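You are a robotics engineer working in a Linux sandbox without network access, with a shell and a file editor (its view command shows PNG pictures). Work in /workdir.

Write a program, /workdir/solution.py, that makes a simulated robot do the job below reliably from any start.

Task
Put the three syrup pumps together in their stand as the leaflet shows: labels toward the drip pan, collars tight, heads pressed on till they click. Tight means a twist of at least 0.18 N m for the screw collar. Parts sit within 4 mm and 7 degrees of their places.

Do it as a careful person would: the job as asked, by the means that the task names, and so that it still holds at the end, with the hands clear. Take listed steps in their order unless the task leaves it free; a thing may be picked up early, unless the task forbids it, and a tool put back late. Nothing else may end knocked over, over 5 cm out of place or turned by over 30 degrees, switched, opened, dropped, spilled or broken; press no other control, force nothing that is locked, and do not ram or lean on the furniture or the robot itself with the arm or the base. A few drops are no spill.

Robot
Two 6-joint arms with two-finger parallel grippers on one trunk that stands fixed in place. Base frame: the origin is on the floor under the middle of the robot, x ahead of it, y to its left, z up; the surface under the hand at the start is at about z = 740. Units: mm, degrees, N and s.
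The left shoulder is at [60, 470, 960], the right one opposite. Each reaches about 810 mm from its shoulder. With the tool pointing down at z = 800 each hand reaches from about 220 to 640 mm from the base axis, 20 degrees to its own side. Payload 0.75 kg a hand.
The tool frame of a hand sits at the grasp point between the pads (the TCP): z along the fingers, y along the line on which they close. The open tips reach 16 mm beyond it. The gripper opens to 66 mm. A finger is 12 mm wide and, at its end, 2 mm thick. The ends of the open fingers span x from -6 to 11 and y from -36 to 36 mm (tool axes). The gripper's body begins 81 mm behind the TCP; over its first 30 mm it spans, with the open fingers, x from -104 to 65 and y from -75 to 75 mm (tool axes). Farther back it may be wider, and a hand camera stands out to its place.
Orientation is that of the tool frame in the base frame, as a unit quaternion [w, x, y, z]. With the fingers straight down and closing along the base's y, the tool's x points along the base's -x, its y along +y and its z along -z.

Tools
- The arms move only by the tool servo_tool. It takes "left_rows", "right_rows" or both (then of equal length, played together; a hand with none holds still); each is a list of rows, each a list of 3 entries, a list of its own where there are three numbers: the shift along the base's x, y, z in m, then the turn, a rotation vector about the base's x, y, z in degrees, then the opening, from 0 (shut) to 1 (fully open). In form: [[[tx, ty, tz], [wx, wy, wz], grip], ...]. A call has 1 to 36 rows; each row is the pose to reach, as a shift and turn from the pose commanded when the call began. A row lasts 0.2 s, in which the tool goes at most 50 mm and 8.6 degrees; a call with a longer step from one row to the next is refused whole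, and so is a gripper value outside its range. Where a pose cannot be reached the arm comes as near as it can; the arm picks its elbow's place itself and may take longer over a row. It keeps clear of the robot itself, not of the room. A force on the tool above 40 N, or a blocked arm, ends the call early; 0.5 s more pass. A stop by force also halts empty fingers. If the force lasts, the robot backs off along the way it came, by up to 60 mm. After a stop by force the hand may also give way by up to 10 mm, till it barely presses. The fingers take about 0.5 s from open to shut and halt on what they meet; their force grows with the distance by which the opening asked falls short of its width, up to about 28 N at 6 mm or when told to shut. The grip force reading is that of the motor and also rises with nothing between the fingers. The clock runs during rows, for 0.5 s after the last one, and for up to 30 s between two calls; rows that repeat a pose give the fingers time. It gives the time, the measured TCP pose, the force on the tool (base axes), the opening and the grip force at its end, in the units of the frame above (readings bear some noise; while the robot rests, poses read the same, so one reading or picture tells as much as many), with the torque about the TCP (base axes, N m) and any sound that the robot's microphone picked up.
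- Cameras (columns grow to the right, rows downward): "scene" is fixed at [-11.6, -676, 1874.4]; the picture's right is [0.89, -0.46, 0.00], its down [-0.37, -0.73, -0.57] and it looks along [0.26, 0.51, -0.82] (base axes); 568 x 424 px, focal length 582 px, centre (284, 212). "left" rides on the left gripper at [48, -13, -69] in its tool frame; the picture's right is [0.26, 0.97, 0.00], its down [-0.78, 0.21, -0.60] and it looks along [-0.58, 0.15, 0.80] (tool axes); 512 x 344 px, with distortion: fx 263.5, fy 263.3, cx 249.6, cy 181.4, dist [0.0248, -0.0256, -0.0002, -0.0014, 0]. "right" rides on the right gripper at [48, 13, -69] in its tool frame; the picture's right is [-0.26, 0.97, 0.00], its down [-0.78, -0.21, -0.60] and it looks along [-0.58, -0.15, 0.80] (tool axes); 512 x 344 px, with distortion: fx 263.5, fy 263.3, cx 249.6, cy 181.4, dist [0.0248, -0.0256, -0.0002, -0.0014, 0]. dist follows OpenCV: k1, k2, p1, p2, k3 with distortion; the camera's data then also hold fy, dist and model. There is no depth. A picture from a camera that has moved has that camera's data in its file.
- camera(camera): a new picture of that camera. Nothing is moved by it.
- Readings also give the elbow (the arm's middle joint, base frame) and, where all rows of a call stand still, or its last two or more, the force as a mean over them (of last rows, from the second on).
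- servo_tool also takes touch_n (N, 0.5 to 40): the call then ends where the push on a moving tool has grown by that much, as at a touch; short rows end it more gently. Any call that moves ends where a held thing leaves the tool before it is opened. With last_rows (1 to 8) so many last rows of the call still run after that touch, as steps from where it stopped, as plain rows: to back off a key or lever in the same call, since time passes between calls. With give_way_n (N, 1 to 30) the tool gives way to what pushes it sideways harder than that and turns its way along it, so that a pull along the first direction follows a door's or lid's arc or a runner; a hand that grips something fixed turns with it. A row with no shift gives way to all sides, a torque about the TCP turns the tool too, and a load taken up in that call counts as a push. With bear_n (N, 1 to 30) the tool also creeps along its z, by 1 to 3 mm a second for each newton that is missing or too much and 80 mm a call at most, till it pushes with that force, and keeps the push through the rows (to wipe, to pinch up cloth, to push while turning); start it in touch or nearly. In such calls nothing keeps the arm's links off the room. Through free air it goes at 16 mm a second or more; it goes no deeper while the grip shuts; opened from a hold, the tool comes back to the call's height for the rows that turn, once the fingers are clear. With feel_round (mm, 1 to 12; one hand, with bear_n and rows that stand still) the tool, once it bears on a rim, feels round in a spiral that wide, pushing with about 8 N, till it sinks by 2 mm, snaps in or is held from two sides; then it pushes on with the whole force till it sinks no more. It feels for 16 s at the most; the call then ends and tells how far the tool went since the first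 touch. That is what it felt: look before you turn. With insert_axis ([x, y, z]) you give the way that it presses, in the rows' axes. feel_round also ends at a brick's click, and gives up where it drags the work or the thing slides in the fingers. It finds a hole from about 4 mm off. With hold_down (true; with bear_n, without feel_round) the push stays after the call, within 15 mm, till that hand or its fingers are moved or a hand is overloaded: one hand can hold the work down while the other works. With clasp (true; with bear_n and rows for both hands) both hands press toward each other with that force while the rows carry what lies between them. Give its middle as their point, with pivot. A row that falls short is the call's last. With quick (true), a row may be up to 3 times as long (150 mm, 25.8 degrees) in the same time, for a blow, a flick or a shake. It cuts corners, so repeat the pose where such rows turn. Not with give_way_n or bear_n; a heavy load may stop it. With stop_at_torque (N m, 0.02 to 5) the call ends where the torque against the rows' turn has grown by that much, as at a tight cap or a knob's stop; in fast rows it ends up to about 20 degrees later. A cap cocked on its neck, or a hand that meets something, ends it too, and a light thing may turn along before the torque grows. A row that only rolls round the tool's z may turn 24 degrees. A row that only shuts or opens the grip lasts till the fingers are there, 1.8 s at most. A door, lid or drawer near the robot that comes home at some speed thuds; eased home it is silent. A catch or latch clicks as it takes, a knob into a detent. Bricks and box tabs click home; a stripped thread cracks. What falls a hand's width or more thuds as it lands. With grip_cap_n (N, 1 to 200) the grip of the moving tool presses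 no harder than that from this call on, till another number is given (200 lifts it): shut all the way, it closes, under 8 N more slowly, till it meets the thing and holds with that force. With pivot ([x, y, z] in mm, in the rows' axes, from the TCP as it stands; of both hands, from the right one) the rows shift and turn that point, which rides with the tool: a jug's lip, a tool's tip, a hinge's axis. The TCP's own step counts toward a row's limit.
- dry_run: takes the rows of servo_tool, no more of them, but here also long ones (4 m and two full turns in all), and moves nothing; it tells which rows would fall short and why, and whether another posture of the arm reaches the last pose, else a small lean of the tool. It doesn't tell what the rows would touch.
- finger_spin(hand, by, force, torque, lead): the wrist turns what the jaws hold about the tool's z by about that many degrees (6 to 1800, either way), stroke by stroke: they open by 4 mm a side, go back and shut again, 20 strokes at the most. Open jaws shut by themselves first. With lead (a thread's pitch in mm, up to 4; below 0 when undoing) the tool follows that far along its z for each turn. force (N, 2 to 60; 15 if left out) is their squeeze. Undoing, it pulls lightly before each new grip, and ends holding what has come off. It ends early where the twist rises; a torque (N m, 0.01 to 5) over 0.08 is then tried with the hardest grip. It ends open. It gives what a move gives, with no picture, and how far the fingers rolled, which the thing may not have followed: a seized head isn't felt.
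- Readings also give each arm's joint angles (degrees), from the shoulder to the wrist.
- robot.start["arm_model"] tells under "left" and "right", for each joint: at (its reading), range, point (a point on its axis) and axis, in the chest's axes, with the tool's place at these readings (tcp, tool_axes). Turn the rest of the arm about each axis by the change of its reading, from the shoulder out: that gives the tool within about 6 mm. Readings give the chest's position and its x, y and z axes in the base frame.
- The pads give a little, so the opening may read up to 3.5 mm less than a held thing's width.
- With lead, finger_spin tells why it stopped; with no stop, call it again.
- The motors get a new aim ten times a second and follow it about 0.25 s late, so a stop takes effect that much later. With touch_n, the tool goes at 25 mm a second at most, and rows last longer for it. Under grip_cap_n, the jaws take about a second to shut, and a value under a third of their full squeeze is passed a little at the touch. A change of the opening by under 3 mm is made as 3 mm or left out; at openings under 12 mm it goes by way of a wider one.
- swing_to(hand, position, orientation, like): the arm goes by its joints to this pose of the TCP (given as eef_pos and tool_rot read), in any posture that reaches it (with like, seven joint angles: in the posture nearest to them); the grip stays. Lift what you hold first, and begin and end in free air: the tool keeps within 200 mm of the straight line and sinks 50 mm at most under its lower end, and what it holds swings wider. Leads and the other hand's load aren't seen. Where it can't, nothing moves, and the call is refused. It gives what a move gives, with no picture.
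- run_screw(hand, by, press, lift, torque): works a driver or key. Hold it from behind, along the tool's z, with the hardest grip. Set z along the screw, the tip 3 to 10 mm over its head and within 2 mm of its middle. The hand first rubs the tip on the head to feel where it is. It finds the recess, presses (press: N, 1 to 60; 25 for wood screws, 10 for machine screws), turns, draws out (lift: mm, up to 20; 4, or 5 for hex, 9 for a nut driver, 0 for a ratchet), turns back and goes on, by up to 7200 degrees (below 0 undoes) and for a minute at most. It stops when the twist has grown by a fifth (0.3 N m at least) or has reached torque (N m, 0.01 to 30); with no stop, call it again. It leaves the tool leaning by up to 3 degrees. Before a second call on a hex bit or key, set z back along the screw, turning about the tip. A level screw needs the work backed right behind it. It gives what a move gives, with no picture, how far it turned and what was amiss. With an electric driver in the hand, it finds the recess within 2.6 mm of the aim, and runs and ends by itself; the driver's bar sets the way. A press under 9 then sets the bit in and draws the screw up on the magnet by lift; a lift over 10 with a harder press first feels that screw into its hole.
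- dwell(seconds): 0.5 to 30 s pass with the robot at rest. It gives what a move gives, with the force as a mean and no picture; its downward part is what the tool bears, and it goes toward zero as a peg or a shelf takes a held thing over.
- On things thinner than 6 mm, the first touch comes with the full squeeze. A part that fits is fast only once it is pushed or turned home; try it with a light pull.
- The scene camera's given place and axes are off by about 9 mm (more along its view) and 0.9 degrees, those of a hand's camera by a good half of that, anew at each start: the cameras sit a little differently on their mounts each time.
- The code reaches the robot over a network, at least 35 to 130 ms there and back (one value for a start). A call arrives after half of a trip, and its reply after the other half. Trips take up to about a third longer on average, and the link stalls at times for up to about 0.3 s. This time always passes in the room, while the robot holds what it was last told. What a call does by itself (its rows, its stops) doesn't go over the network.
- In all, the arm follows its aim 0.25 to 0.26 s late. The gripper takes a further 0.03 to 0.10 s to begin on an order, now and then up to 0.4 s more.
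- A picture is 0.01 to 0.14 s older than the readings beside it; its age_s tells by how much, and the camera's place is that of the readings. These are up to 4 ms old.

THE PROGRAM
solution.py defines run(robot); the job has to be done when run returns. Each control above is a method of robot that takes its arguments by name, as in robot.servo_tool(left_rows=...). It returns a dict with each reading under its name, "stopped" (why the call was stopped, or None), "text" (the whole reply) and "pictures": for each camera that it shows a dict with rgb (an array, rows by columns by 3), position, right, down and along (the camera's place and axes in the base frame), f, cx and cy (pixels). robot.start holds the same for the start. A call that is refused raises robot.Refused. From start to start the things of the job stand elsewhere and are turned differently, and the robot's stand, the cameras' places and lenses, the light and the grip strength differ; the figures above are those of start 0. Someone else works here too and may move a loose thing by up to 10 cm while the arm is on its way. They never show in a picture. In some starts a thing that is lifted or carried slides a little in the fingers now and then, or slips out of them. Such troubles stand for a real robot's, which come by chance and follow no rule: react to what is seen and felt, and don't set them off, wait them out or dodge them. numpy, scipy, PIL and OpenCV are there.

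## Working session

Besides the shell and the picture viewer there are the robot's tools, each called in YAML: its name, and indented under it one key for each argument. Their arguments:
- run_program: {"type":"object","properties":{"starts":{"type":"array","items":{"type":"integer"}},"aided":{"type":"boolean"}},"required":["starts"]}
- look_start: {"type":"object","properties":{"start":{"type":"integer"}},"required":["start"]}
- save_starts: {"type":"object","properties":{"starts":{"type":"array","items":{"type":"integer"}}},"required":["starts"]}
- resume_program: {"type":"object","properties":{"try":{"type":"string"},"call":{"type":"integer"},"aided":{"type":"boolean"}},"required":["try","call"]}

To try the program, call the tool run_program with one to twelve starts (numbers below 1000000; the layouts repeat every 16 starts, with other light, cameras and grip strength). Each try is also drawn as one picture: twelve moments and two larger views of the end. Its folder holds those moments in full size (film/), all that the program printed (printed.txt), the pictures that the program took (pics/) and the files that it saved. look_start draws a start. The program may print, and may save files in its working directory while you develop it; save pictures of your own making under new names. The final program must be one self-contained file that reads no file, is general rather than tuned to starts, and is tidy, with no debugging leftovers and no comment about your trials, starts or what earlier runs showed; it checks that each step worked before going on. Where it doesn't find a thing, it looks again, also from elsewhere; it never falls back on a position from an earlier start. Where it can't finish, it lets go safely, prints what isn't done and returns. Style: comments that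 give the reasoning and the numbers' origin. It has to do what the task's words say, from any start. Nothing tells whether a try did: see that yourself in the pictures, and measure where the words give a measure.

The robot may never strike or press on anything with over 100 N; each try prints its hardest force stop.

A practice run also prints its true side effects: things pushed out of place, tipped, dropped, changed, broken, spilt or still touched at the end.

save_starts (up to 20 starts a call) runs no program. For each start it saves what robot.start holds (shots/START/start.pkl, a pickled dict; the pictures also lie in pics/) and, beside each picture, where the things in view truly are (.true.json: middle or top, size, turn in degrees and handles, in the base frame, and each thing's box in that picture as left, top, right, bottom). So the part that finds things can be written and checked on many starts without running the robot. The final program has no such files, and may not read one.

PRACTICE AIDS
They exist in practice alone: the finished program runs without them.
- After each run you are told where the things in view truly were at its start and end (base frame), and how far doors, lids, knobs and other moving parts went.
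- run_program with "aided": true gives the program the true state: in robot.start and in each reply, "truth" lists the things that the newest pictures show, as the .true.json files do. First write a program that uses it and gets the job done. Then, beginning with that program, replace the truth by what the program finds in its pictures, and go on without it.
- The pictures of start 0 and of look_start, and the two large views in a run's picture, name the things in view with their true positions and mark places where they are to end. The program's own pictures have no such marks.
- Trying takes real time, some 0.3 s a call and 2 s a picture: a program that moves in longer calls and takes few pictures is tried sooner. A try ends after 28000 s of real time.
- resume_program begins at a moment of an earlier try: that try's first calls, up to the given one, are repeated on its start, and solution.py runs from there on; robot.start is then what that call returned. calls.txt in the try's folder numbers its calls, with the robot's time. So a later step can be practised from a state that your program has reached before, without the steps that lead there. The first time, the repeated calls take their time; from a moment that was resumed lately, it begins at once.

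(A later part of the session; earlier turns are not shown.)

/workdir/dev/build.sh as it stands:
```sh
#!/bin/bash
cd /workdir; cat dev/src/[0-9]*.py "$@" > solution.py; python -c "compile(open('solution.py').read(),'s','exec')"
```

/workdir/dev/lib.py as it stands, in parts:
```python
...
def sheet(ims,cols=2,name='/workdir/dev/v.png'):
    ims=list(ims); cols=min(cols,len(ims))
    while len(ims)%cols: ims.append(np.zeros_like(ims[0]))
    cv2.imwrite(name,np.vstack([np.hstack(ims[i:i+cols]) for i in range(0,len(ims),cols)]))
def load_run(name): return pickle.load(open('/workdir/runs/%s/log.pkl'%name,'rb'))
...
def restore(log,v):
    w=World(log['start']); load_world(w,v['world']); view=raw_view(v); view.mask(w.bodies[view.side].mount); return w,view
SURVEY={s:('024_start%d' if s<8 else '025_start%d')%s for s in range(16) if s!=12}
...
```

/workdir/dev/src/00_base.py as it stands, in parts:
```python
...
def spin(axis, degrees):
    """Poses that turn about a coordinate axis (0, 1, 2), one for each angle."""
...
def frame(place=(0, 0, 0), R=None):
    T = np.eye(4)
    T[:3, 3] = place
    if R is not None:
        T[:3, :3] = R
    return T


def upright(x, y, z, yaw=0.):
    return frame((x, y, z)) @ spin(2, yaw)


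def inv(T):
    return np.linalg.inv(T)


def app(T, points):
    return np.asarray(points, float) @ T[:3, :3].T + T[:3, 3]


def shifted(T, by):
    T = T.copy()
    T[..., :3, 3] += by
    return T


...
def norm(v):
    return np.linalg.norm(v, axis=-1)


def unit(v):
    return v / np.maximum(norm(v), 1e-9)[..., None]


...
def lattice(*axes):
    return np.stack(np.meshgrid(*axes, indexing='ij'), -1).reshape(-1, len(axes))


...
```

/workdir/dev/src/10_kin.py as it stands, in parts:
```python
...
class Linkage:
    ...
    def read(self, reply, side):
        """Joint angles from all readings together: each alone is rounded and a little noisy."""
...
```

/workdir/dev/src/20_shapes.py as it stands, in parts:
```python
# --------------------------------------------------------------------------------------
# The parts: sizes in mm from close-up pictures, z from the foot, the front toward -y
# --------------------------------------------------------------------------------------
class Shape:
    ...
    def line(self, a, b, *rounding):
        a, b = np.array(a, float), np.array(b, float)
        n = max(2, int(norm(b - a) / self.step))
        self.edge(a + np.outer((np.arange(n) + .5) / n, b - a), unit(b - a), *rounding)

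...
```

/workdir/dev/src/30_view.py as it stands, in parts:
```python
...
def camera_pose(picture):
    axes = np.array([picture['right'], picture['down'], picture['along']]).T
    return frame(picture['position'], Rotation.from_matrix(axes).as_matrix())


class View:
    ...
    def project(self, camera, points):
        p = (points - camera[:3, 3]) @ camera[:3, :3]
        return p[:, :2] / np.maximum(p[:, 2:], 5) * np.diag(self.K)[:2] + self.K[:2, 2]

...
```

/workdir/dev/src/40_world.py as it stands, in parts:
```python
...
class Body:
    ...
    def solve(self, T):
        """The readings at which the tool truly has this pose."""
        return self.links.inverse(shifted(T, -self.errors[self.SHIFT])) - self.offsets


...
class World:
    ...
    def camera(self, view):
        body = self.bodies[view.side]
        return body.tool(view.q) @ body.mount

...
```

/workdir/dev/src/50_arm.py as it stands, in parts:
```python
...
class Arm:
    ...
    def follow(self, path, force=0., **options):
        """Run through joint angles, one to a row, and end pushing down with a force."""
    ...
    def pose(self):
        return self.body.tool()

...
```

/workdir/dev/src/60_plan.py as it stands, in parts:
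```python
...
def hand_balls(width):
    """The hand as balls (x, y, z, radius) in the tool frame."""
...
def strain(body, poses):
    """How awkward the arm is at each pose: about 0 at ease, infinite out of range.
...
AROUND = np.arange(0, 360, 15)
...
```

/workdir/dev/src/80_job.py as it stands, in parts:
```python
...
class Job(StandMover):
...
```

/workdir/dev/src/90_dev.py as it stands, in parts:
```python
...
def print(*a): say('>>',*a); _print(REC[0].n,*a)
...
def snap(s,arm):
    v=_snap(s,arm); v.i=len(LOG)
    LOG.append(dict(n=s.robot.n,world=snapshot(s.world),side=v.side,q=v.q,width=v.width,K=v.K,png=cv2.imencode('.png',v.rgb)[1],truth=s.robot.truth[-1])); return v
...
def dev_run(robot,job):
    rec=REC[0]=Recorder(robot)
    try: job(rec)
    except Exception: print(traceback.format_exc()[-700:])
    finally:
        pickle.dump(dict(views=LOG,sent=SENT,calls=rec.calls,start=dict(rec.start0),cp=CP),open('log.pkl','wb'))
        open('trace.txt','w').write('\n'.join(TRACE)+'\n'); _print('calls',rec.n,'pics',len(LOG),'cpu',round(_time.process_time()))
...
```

```bash
cd /workdir; ls runs/026_start6/film | head -30; python -c "
import cv2,glob
print([cv2.imread(f).shape for f in sorted(glob.glob('runs/026_start6/film/*'))][:20])"
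```

```text
00_0s.png
01_50s.png
02_112s.png
03_212s.png
04_309s.png
05_491s.png
06_684s.png
07_1041s.png
08_1228s.png
09_1433s.png
10_1768s.png
11_1968s.png
[(400, 640, 3), (400, 640, 3), (400, 640, 3), (400, 640, 3), (400, 640, 3), (400, 640, 3), (400, 640, 3), (400, 640, 3), (400, 640, 3), (400, 640, 3), (400, 640, 3), (400, 640, 3)]
```

View /workdir/runs/026_start6/film.png

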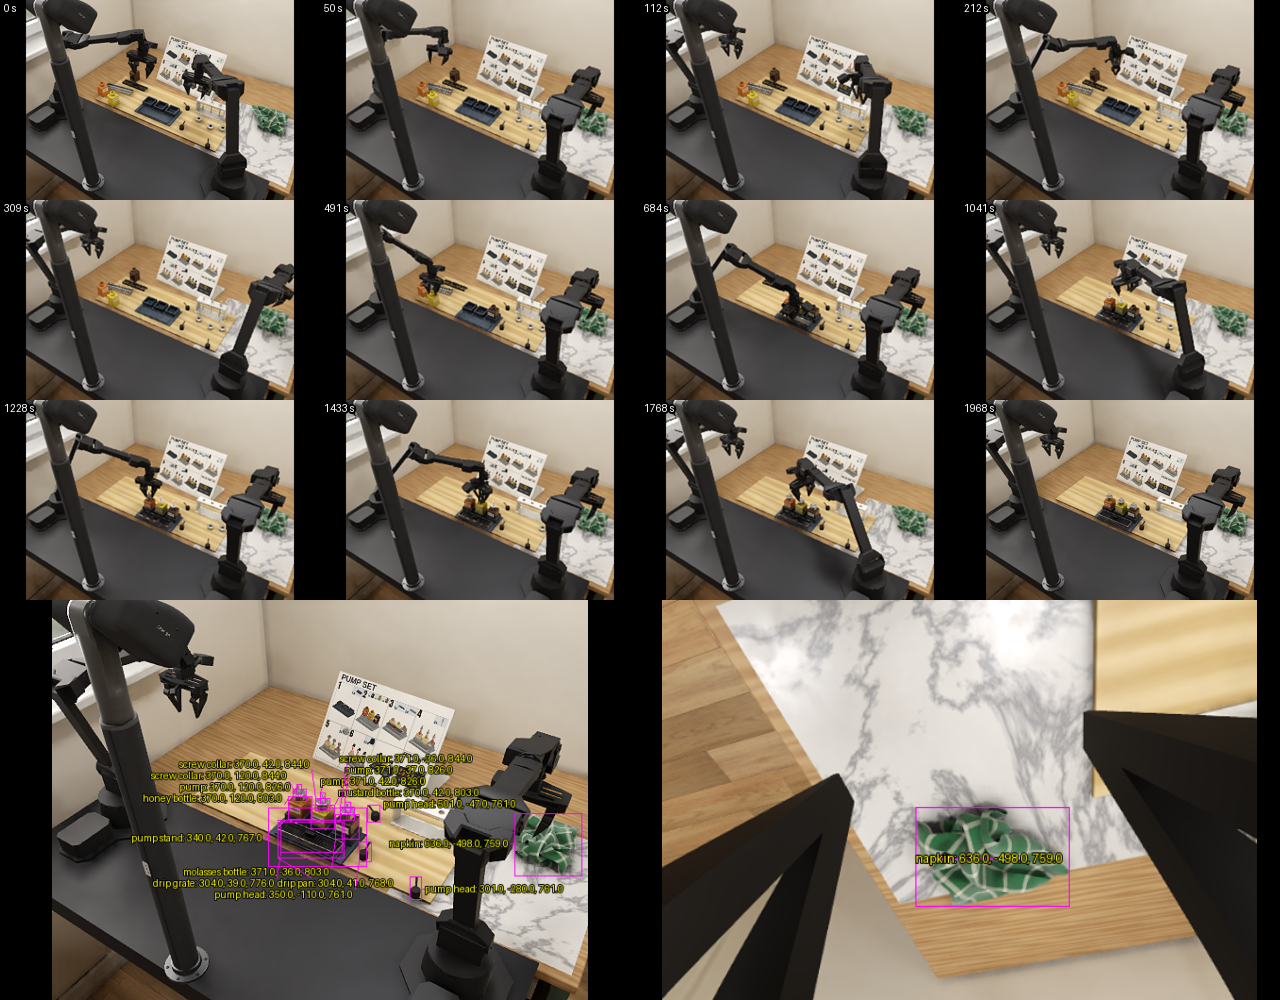

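```bash
cd /workdir/dev; cat > x5.py <<'E'
def job(robot):
    H=Job(robot); L,R=H.arms
    L.follow(np.linspace(L.body.q,L.body.solve(upright(330,330,1030)@spin(1,180)),12)[1:])
    T=upright(400,-130,900)@spin(1,180)
    R.follow(np.linspace(R.body.q,R.body.solve(T),12)[1:])
    pts=app(T,[[0,0,-90]]); out=[]
    best=None
    for yaw,tilt,roll in lattice(AROUND,np.arange(-60,100,10),[-15,0,15]):
        P=spin(2,yaw)@spin(1,180-tilt)@spin(0,roll); eye=P@L.body.mount; s=eye[:3,:3]@unit(np.array([0,-.3,1]))
        P[:3,3]=pts[0]-s*290-eye[:3,3]; c=strain(L.body,P)+20*norm(s-[0,-1,0])
        if best is None or c<best[0]: best=c,P
    print(best)
    L.follow(np.linspace(L.body.q,L.body.solve(best[1]),25)[1:])
    for k,(yaw,lean) in enumerate(((0,0),(90,0),(180,0),(-90,0),(45,0),(0,-60))):
        R.follow(np.linspace(R.body.q,R.body.solve(shifted(spin(0,-lean)@spin(2,yaw)@spin(1,180)@frame((0,0,90)),pts[0])),25)[1:])
        H.snap(L); out.append(R.pose())
    pickle.dump(out,open('hand.pkl','wb'))
def run(robot): dev_run(robot,job)
E
./build.sh dev/x5.py
```

```text
(no output)
```

run_program:
  starts: [6]
  aided: true

```text
start 6: the program ran to its end; ended at 51 s after 16 calls; force stops 0; side effects: none; picture: runs/027_start6/film.png
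truly, at the start (base frame, mm): pump stand middle [380.0, 70.0, 767.0], turned -90.0 degrees; honey bottle middle [340.0, 452.0, 795.0], turned -11.0 degrees; pump middle [520.0, -145.0, 812.0], turned -90.0 degrees; mustard bottle middle [302.0, 335.0, 795.0], turned -13.0 degrees; pump middle [520.0, -195.0, 812.0], turned -90.0 degrees; molasses bottle middle [575.0, 383.0, 795.0], turned 83.0 degrees; pump middle [520.0, -245.0, 812.0], turned -90.0 degrees; drip pan middle [423.0, 397.0, 760.0], turned 98.0 degrees; drip grate middle [515.0, 340.0, 764.0], turned -90.0 degrees; screw collar middle [436.0, -161.0, 759.0], turned -109.0 degrees; pump head middle [501.0, -47.0, 761.0], turned 144.0 degrees; screw collar middle [415.0, -241.0, 759.0], turned 93.0 degrees; pump head middle [350.0, -110.0, 761.0], turned 99.0 degrees; screw collar middle [436.0, -301.0, 759.0], turned -72.0 degrees; pump head middle [301.0, -280.0, 761.0], turned 111.0 degrees; pump drainer middle [520.0, -195.0, 792.0], turned -90.0 degrees
truly, at the end (base frame, mm): pump stand middle [380.0, 70.0, 767.0], turned -90.0 degrees; honey bottle middle [340.0, 452.0, 795.0], turned -11.0 degrees; pump middle [520.0, -145.0, 812.0], turned -90.0 degrees; mustard bottle middle [302.0, 335.0, 795.0], turned -13.0 degrees; pump middle [520.0, -195.0, 812.0], turned -90.0 degrees; molasses bottle middle [575.0, 383.0, 795.0], turned 83.0 degrees; pump middle [520.0, -245.0, 812.0], turned -90.0 degrees; drip pan middle [423.0, 397.0, 760.0], turned 98.0 degrees; drip grate middle [515.0, 340.0, 764.0], turned -90.0 degrees; screw collar middle [436.0, -161.0, 759.0], turned -109.0 degrees; pump head middle [501.0, -47.0, 761.0], turned 144.0 degrees; screw collar middle [415.0, -241.0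, 759.0], turned 93.0 degrees; pump head middle [350.0, -110.0, 761.0], turned 99.0 degrees; screw collar middle [436.0, -301.0, 759.0], turned -72.0 degrees; pump head middle [301.0, -280.0, 761.0], turned 111.0 degrees; pump drainer middle [520.0, -195.0, 792.0], turned -90.0 degrees
2 (np.float64(3.4326161036710574), array([[   0.09,    1.  ,    0.02,  389.36],
       [   0.33,   -0.02,   -0.94,   77.81],
       [  -0.94,    0.09,   -0.33, 1010.82],
       [   0.  ,    0.  ,    0.  ,    1.  ]]))
calls 16 pics 6 cpu 1
```

```bash
cd /workdir/dev; cat > u9.py <<'E'
exec(open('/workdir/dev/lib.py').read())
log=load_run('027_start6'); Ts=pickle.load(open('/workdir/runs/027_start6/hand.pkl','rb')); ims=[]
for v,T in zip(log['views'],Ts):
    w,view=restore(log,v); cam=w.camera(view); sc=2
    im=cv2.resize((255*(view.rgb[:,:,::-1]/255.)**.5).astype(np.uint8),None,fx=sc,fy=sc,interpolation=cv2.INTER_CUBIC)
    B=hand_balls(66); P=app(T,B[:,:3]); u=view.project(cam,P)*sc; r=B[:,3]*263*sc/((P-cam[:3,3])@cam[:3,2])
    M=np.zeros(im.shape[:2],np.uint8)
    for p,q in zip(u,r): cv2.circle(M,tuple(int(x) for x in p),max(int(q),1),1,-1)
    cv2.drawContours(im,cv2.findContours(M,cv2.RETR_LIST,cv2.CHAIN_APPROX_NONE)[0],-1,(0,255,0),1)
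    ims.append(np.ascontiguousarray(im[::-1,::-1][120:688,200:850]))
sheet(ims,3)
E
python u9.py
```

```text
(no output)
```

View /workdir/dev/v.png

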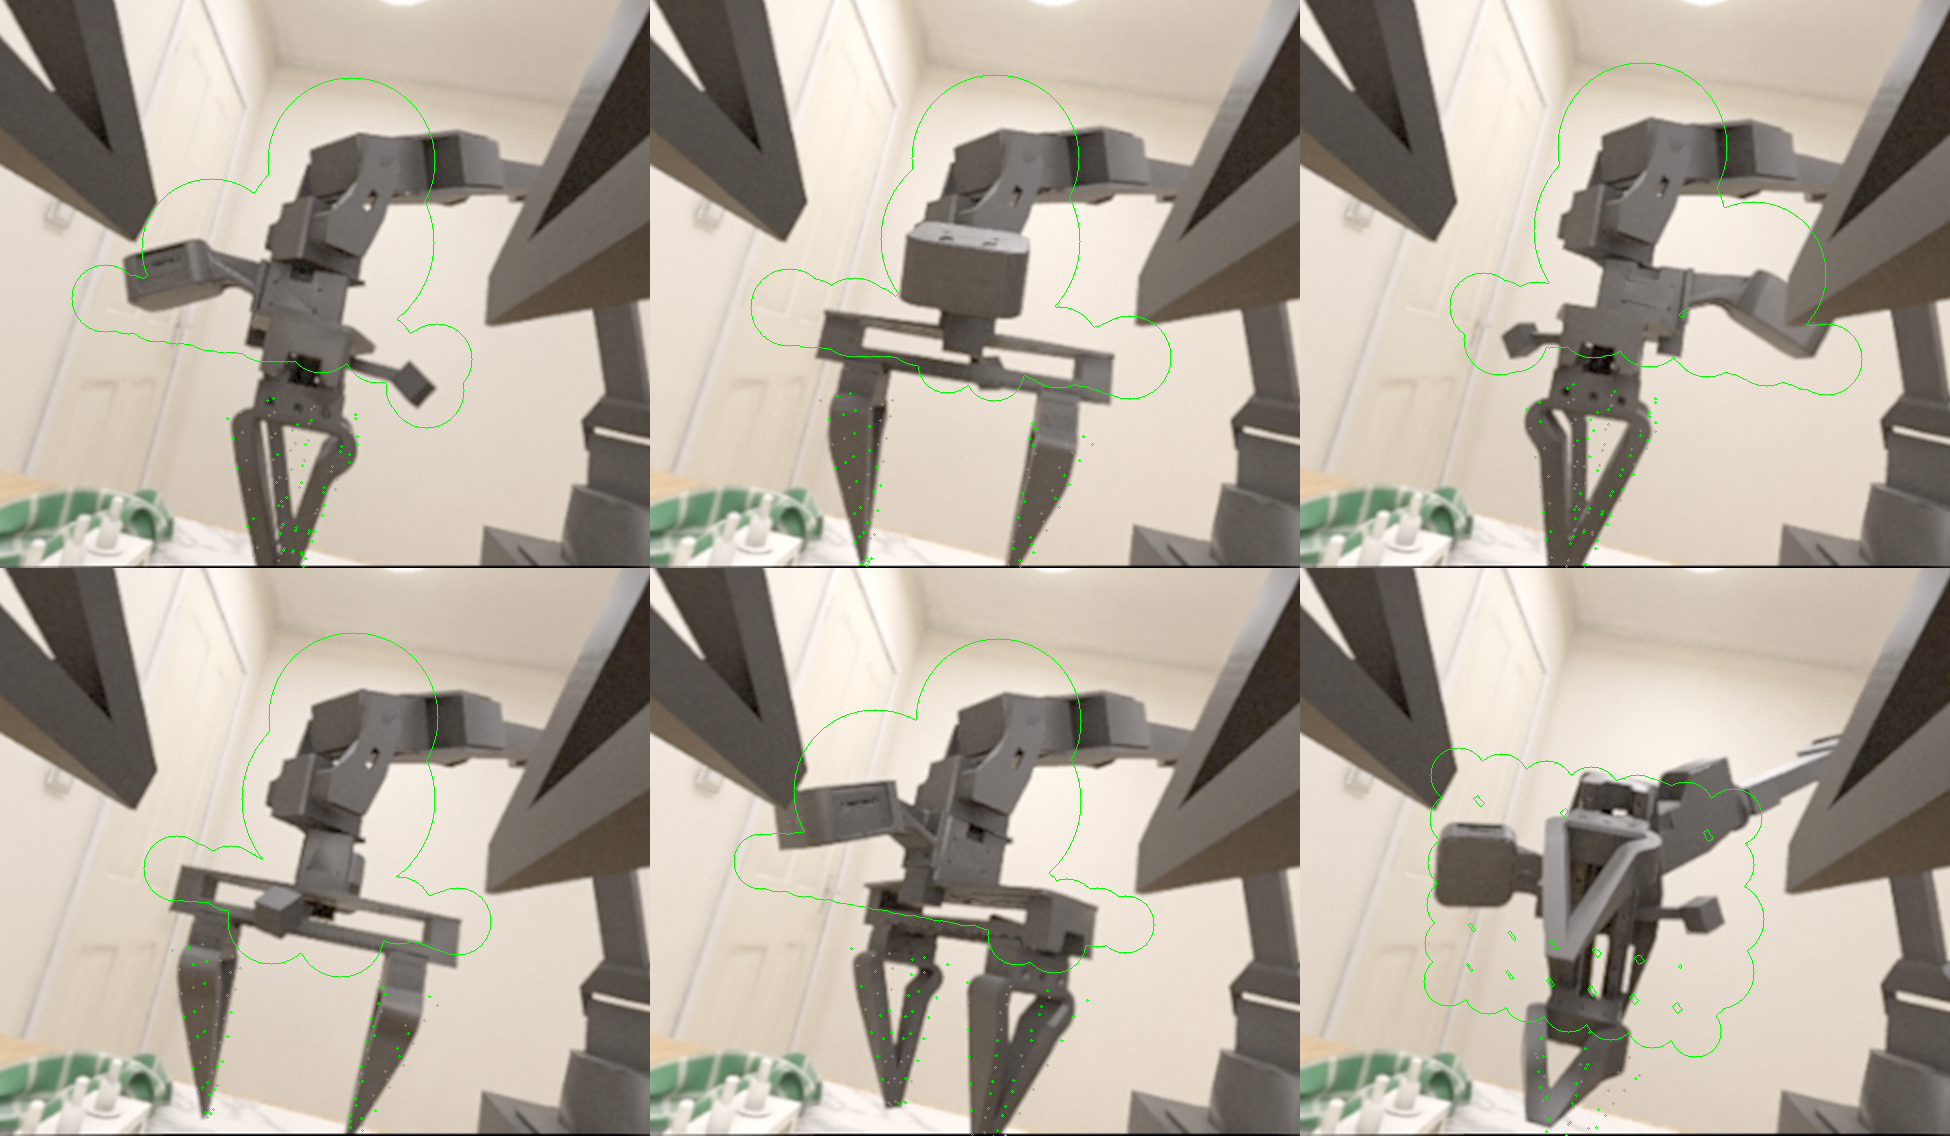

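```bash
cd /workdir/dev; cat > u10.py <<'E'
exec(open('/workdir/dev/lib.py').read())
ims=[]
for s in SURVEY:
    p=load_run(SURVEY[s])['start']['pictures']['scene']; cam=camera_pose(p); K=np.array([[p['f'],0,p['cx']],[0,p['f'],p['cy']],[0,0,1]])
    plane=np.array([[0,-2.5,1000],[-2.5,0,600],[0,0,740],[0,0,1.]])
    im=cv2.warpPerspective(p['rgb'][:,:,::-1],K@inv(cam)[:3]@plane,(480,320),flags=cv2.WARP_INVERSE_MAP|cv2.INTER_CUBIC).copy()
    for x in (600,700,800): cv2.line(im,(0,int((1000-x)/2.5)),(480,int((1000-x)/2.5)),(255,0,0) if x==700 else (0,160,0),1)
    cv2.putText(im,str(s),(5,25),0,.8,(0,0,255),2); ims.append(im)
sheet(ims,4)
E
python u10.py
```

```text
(no output)
```

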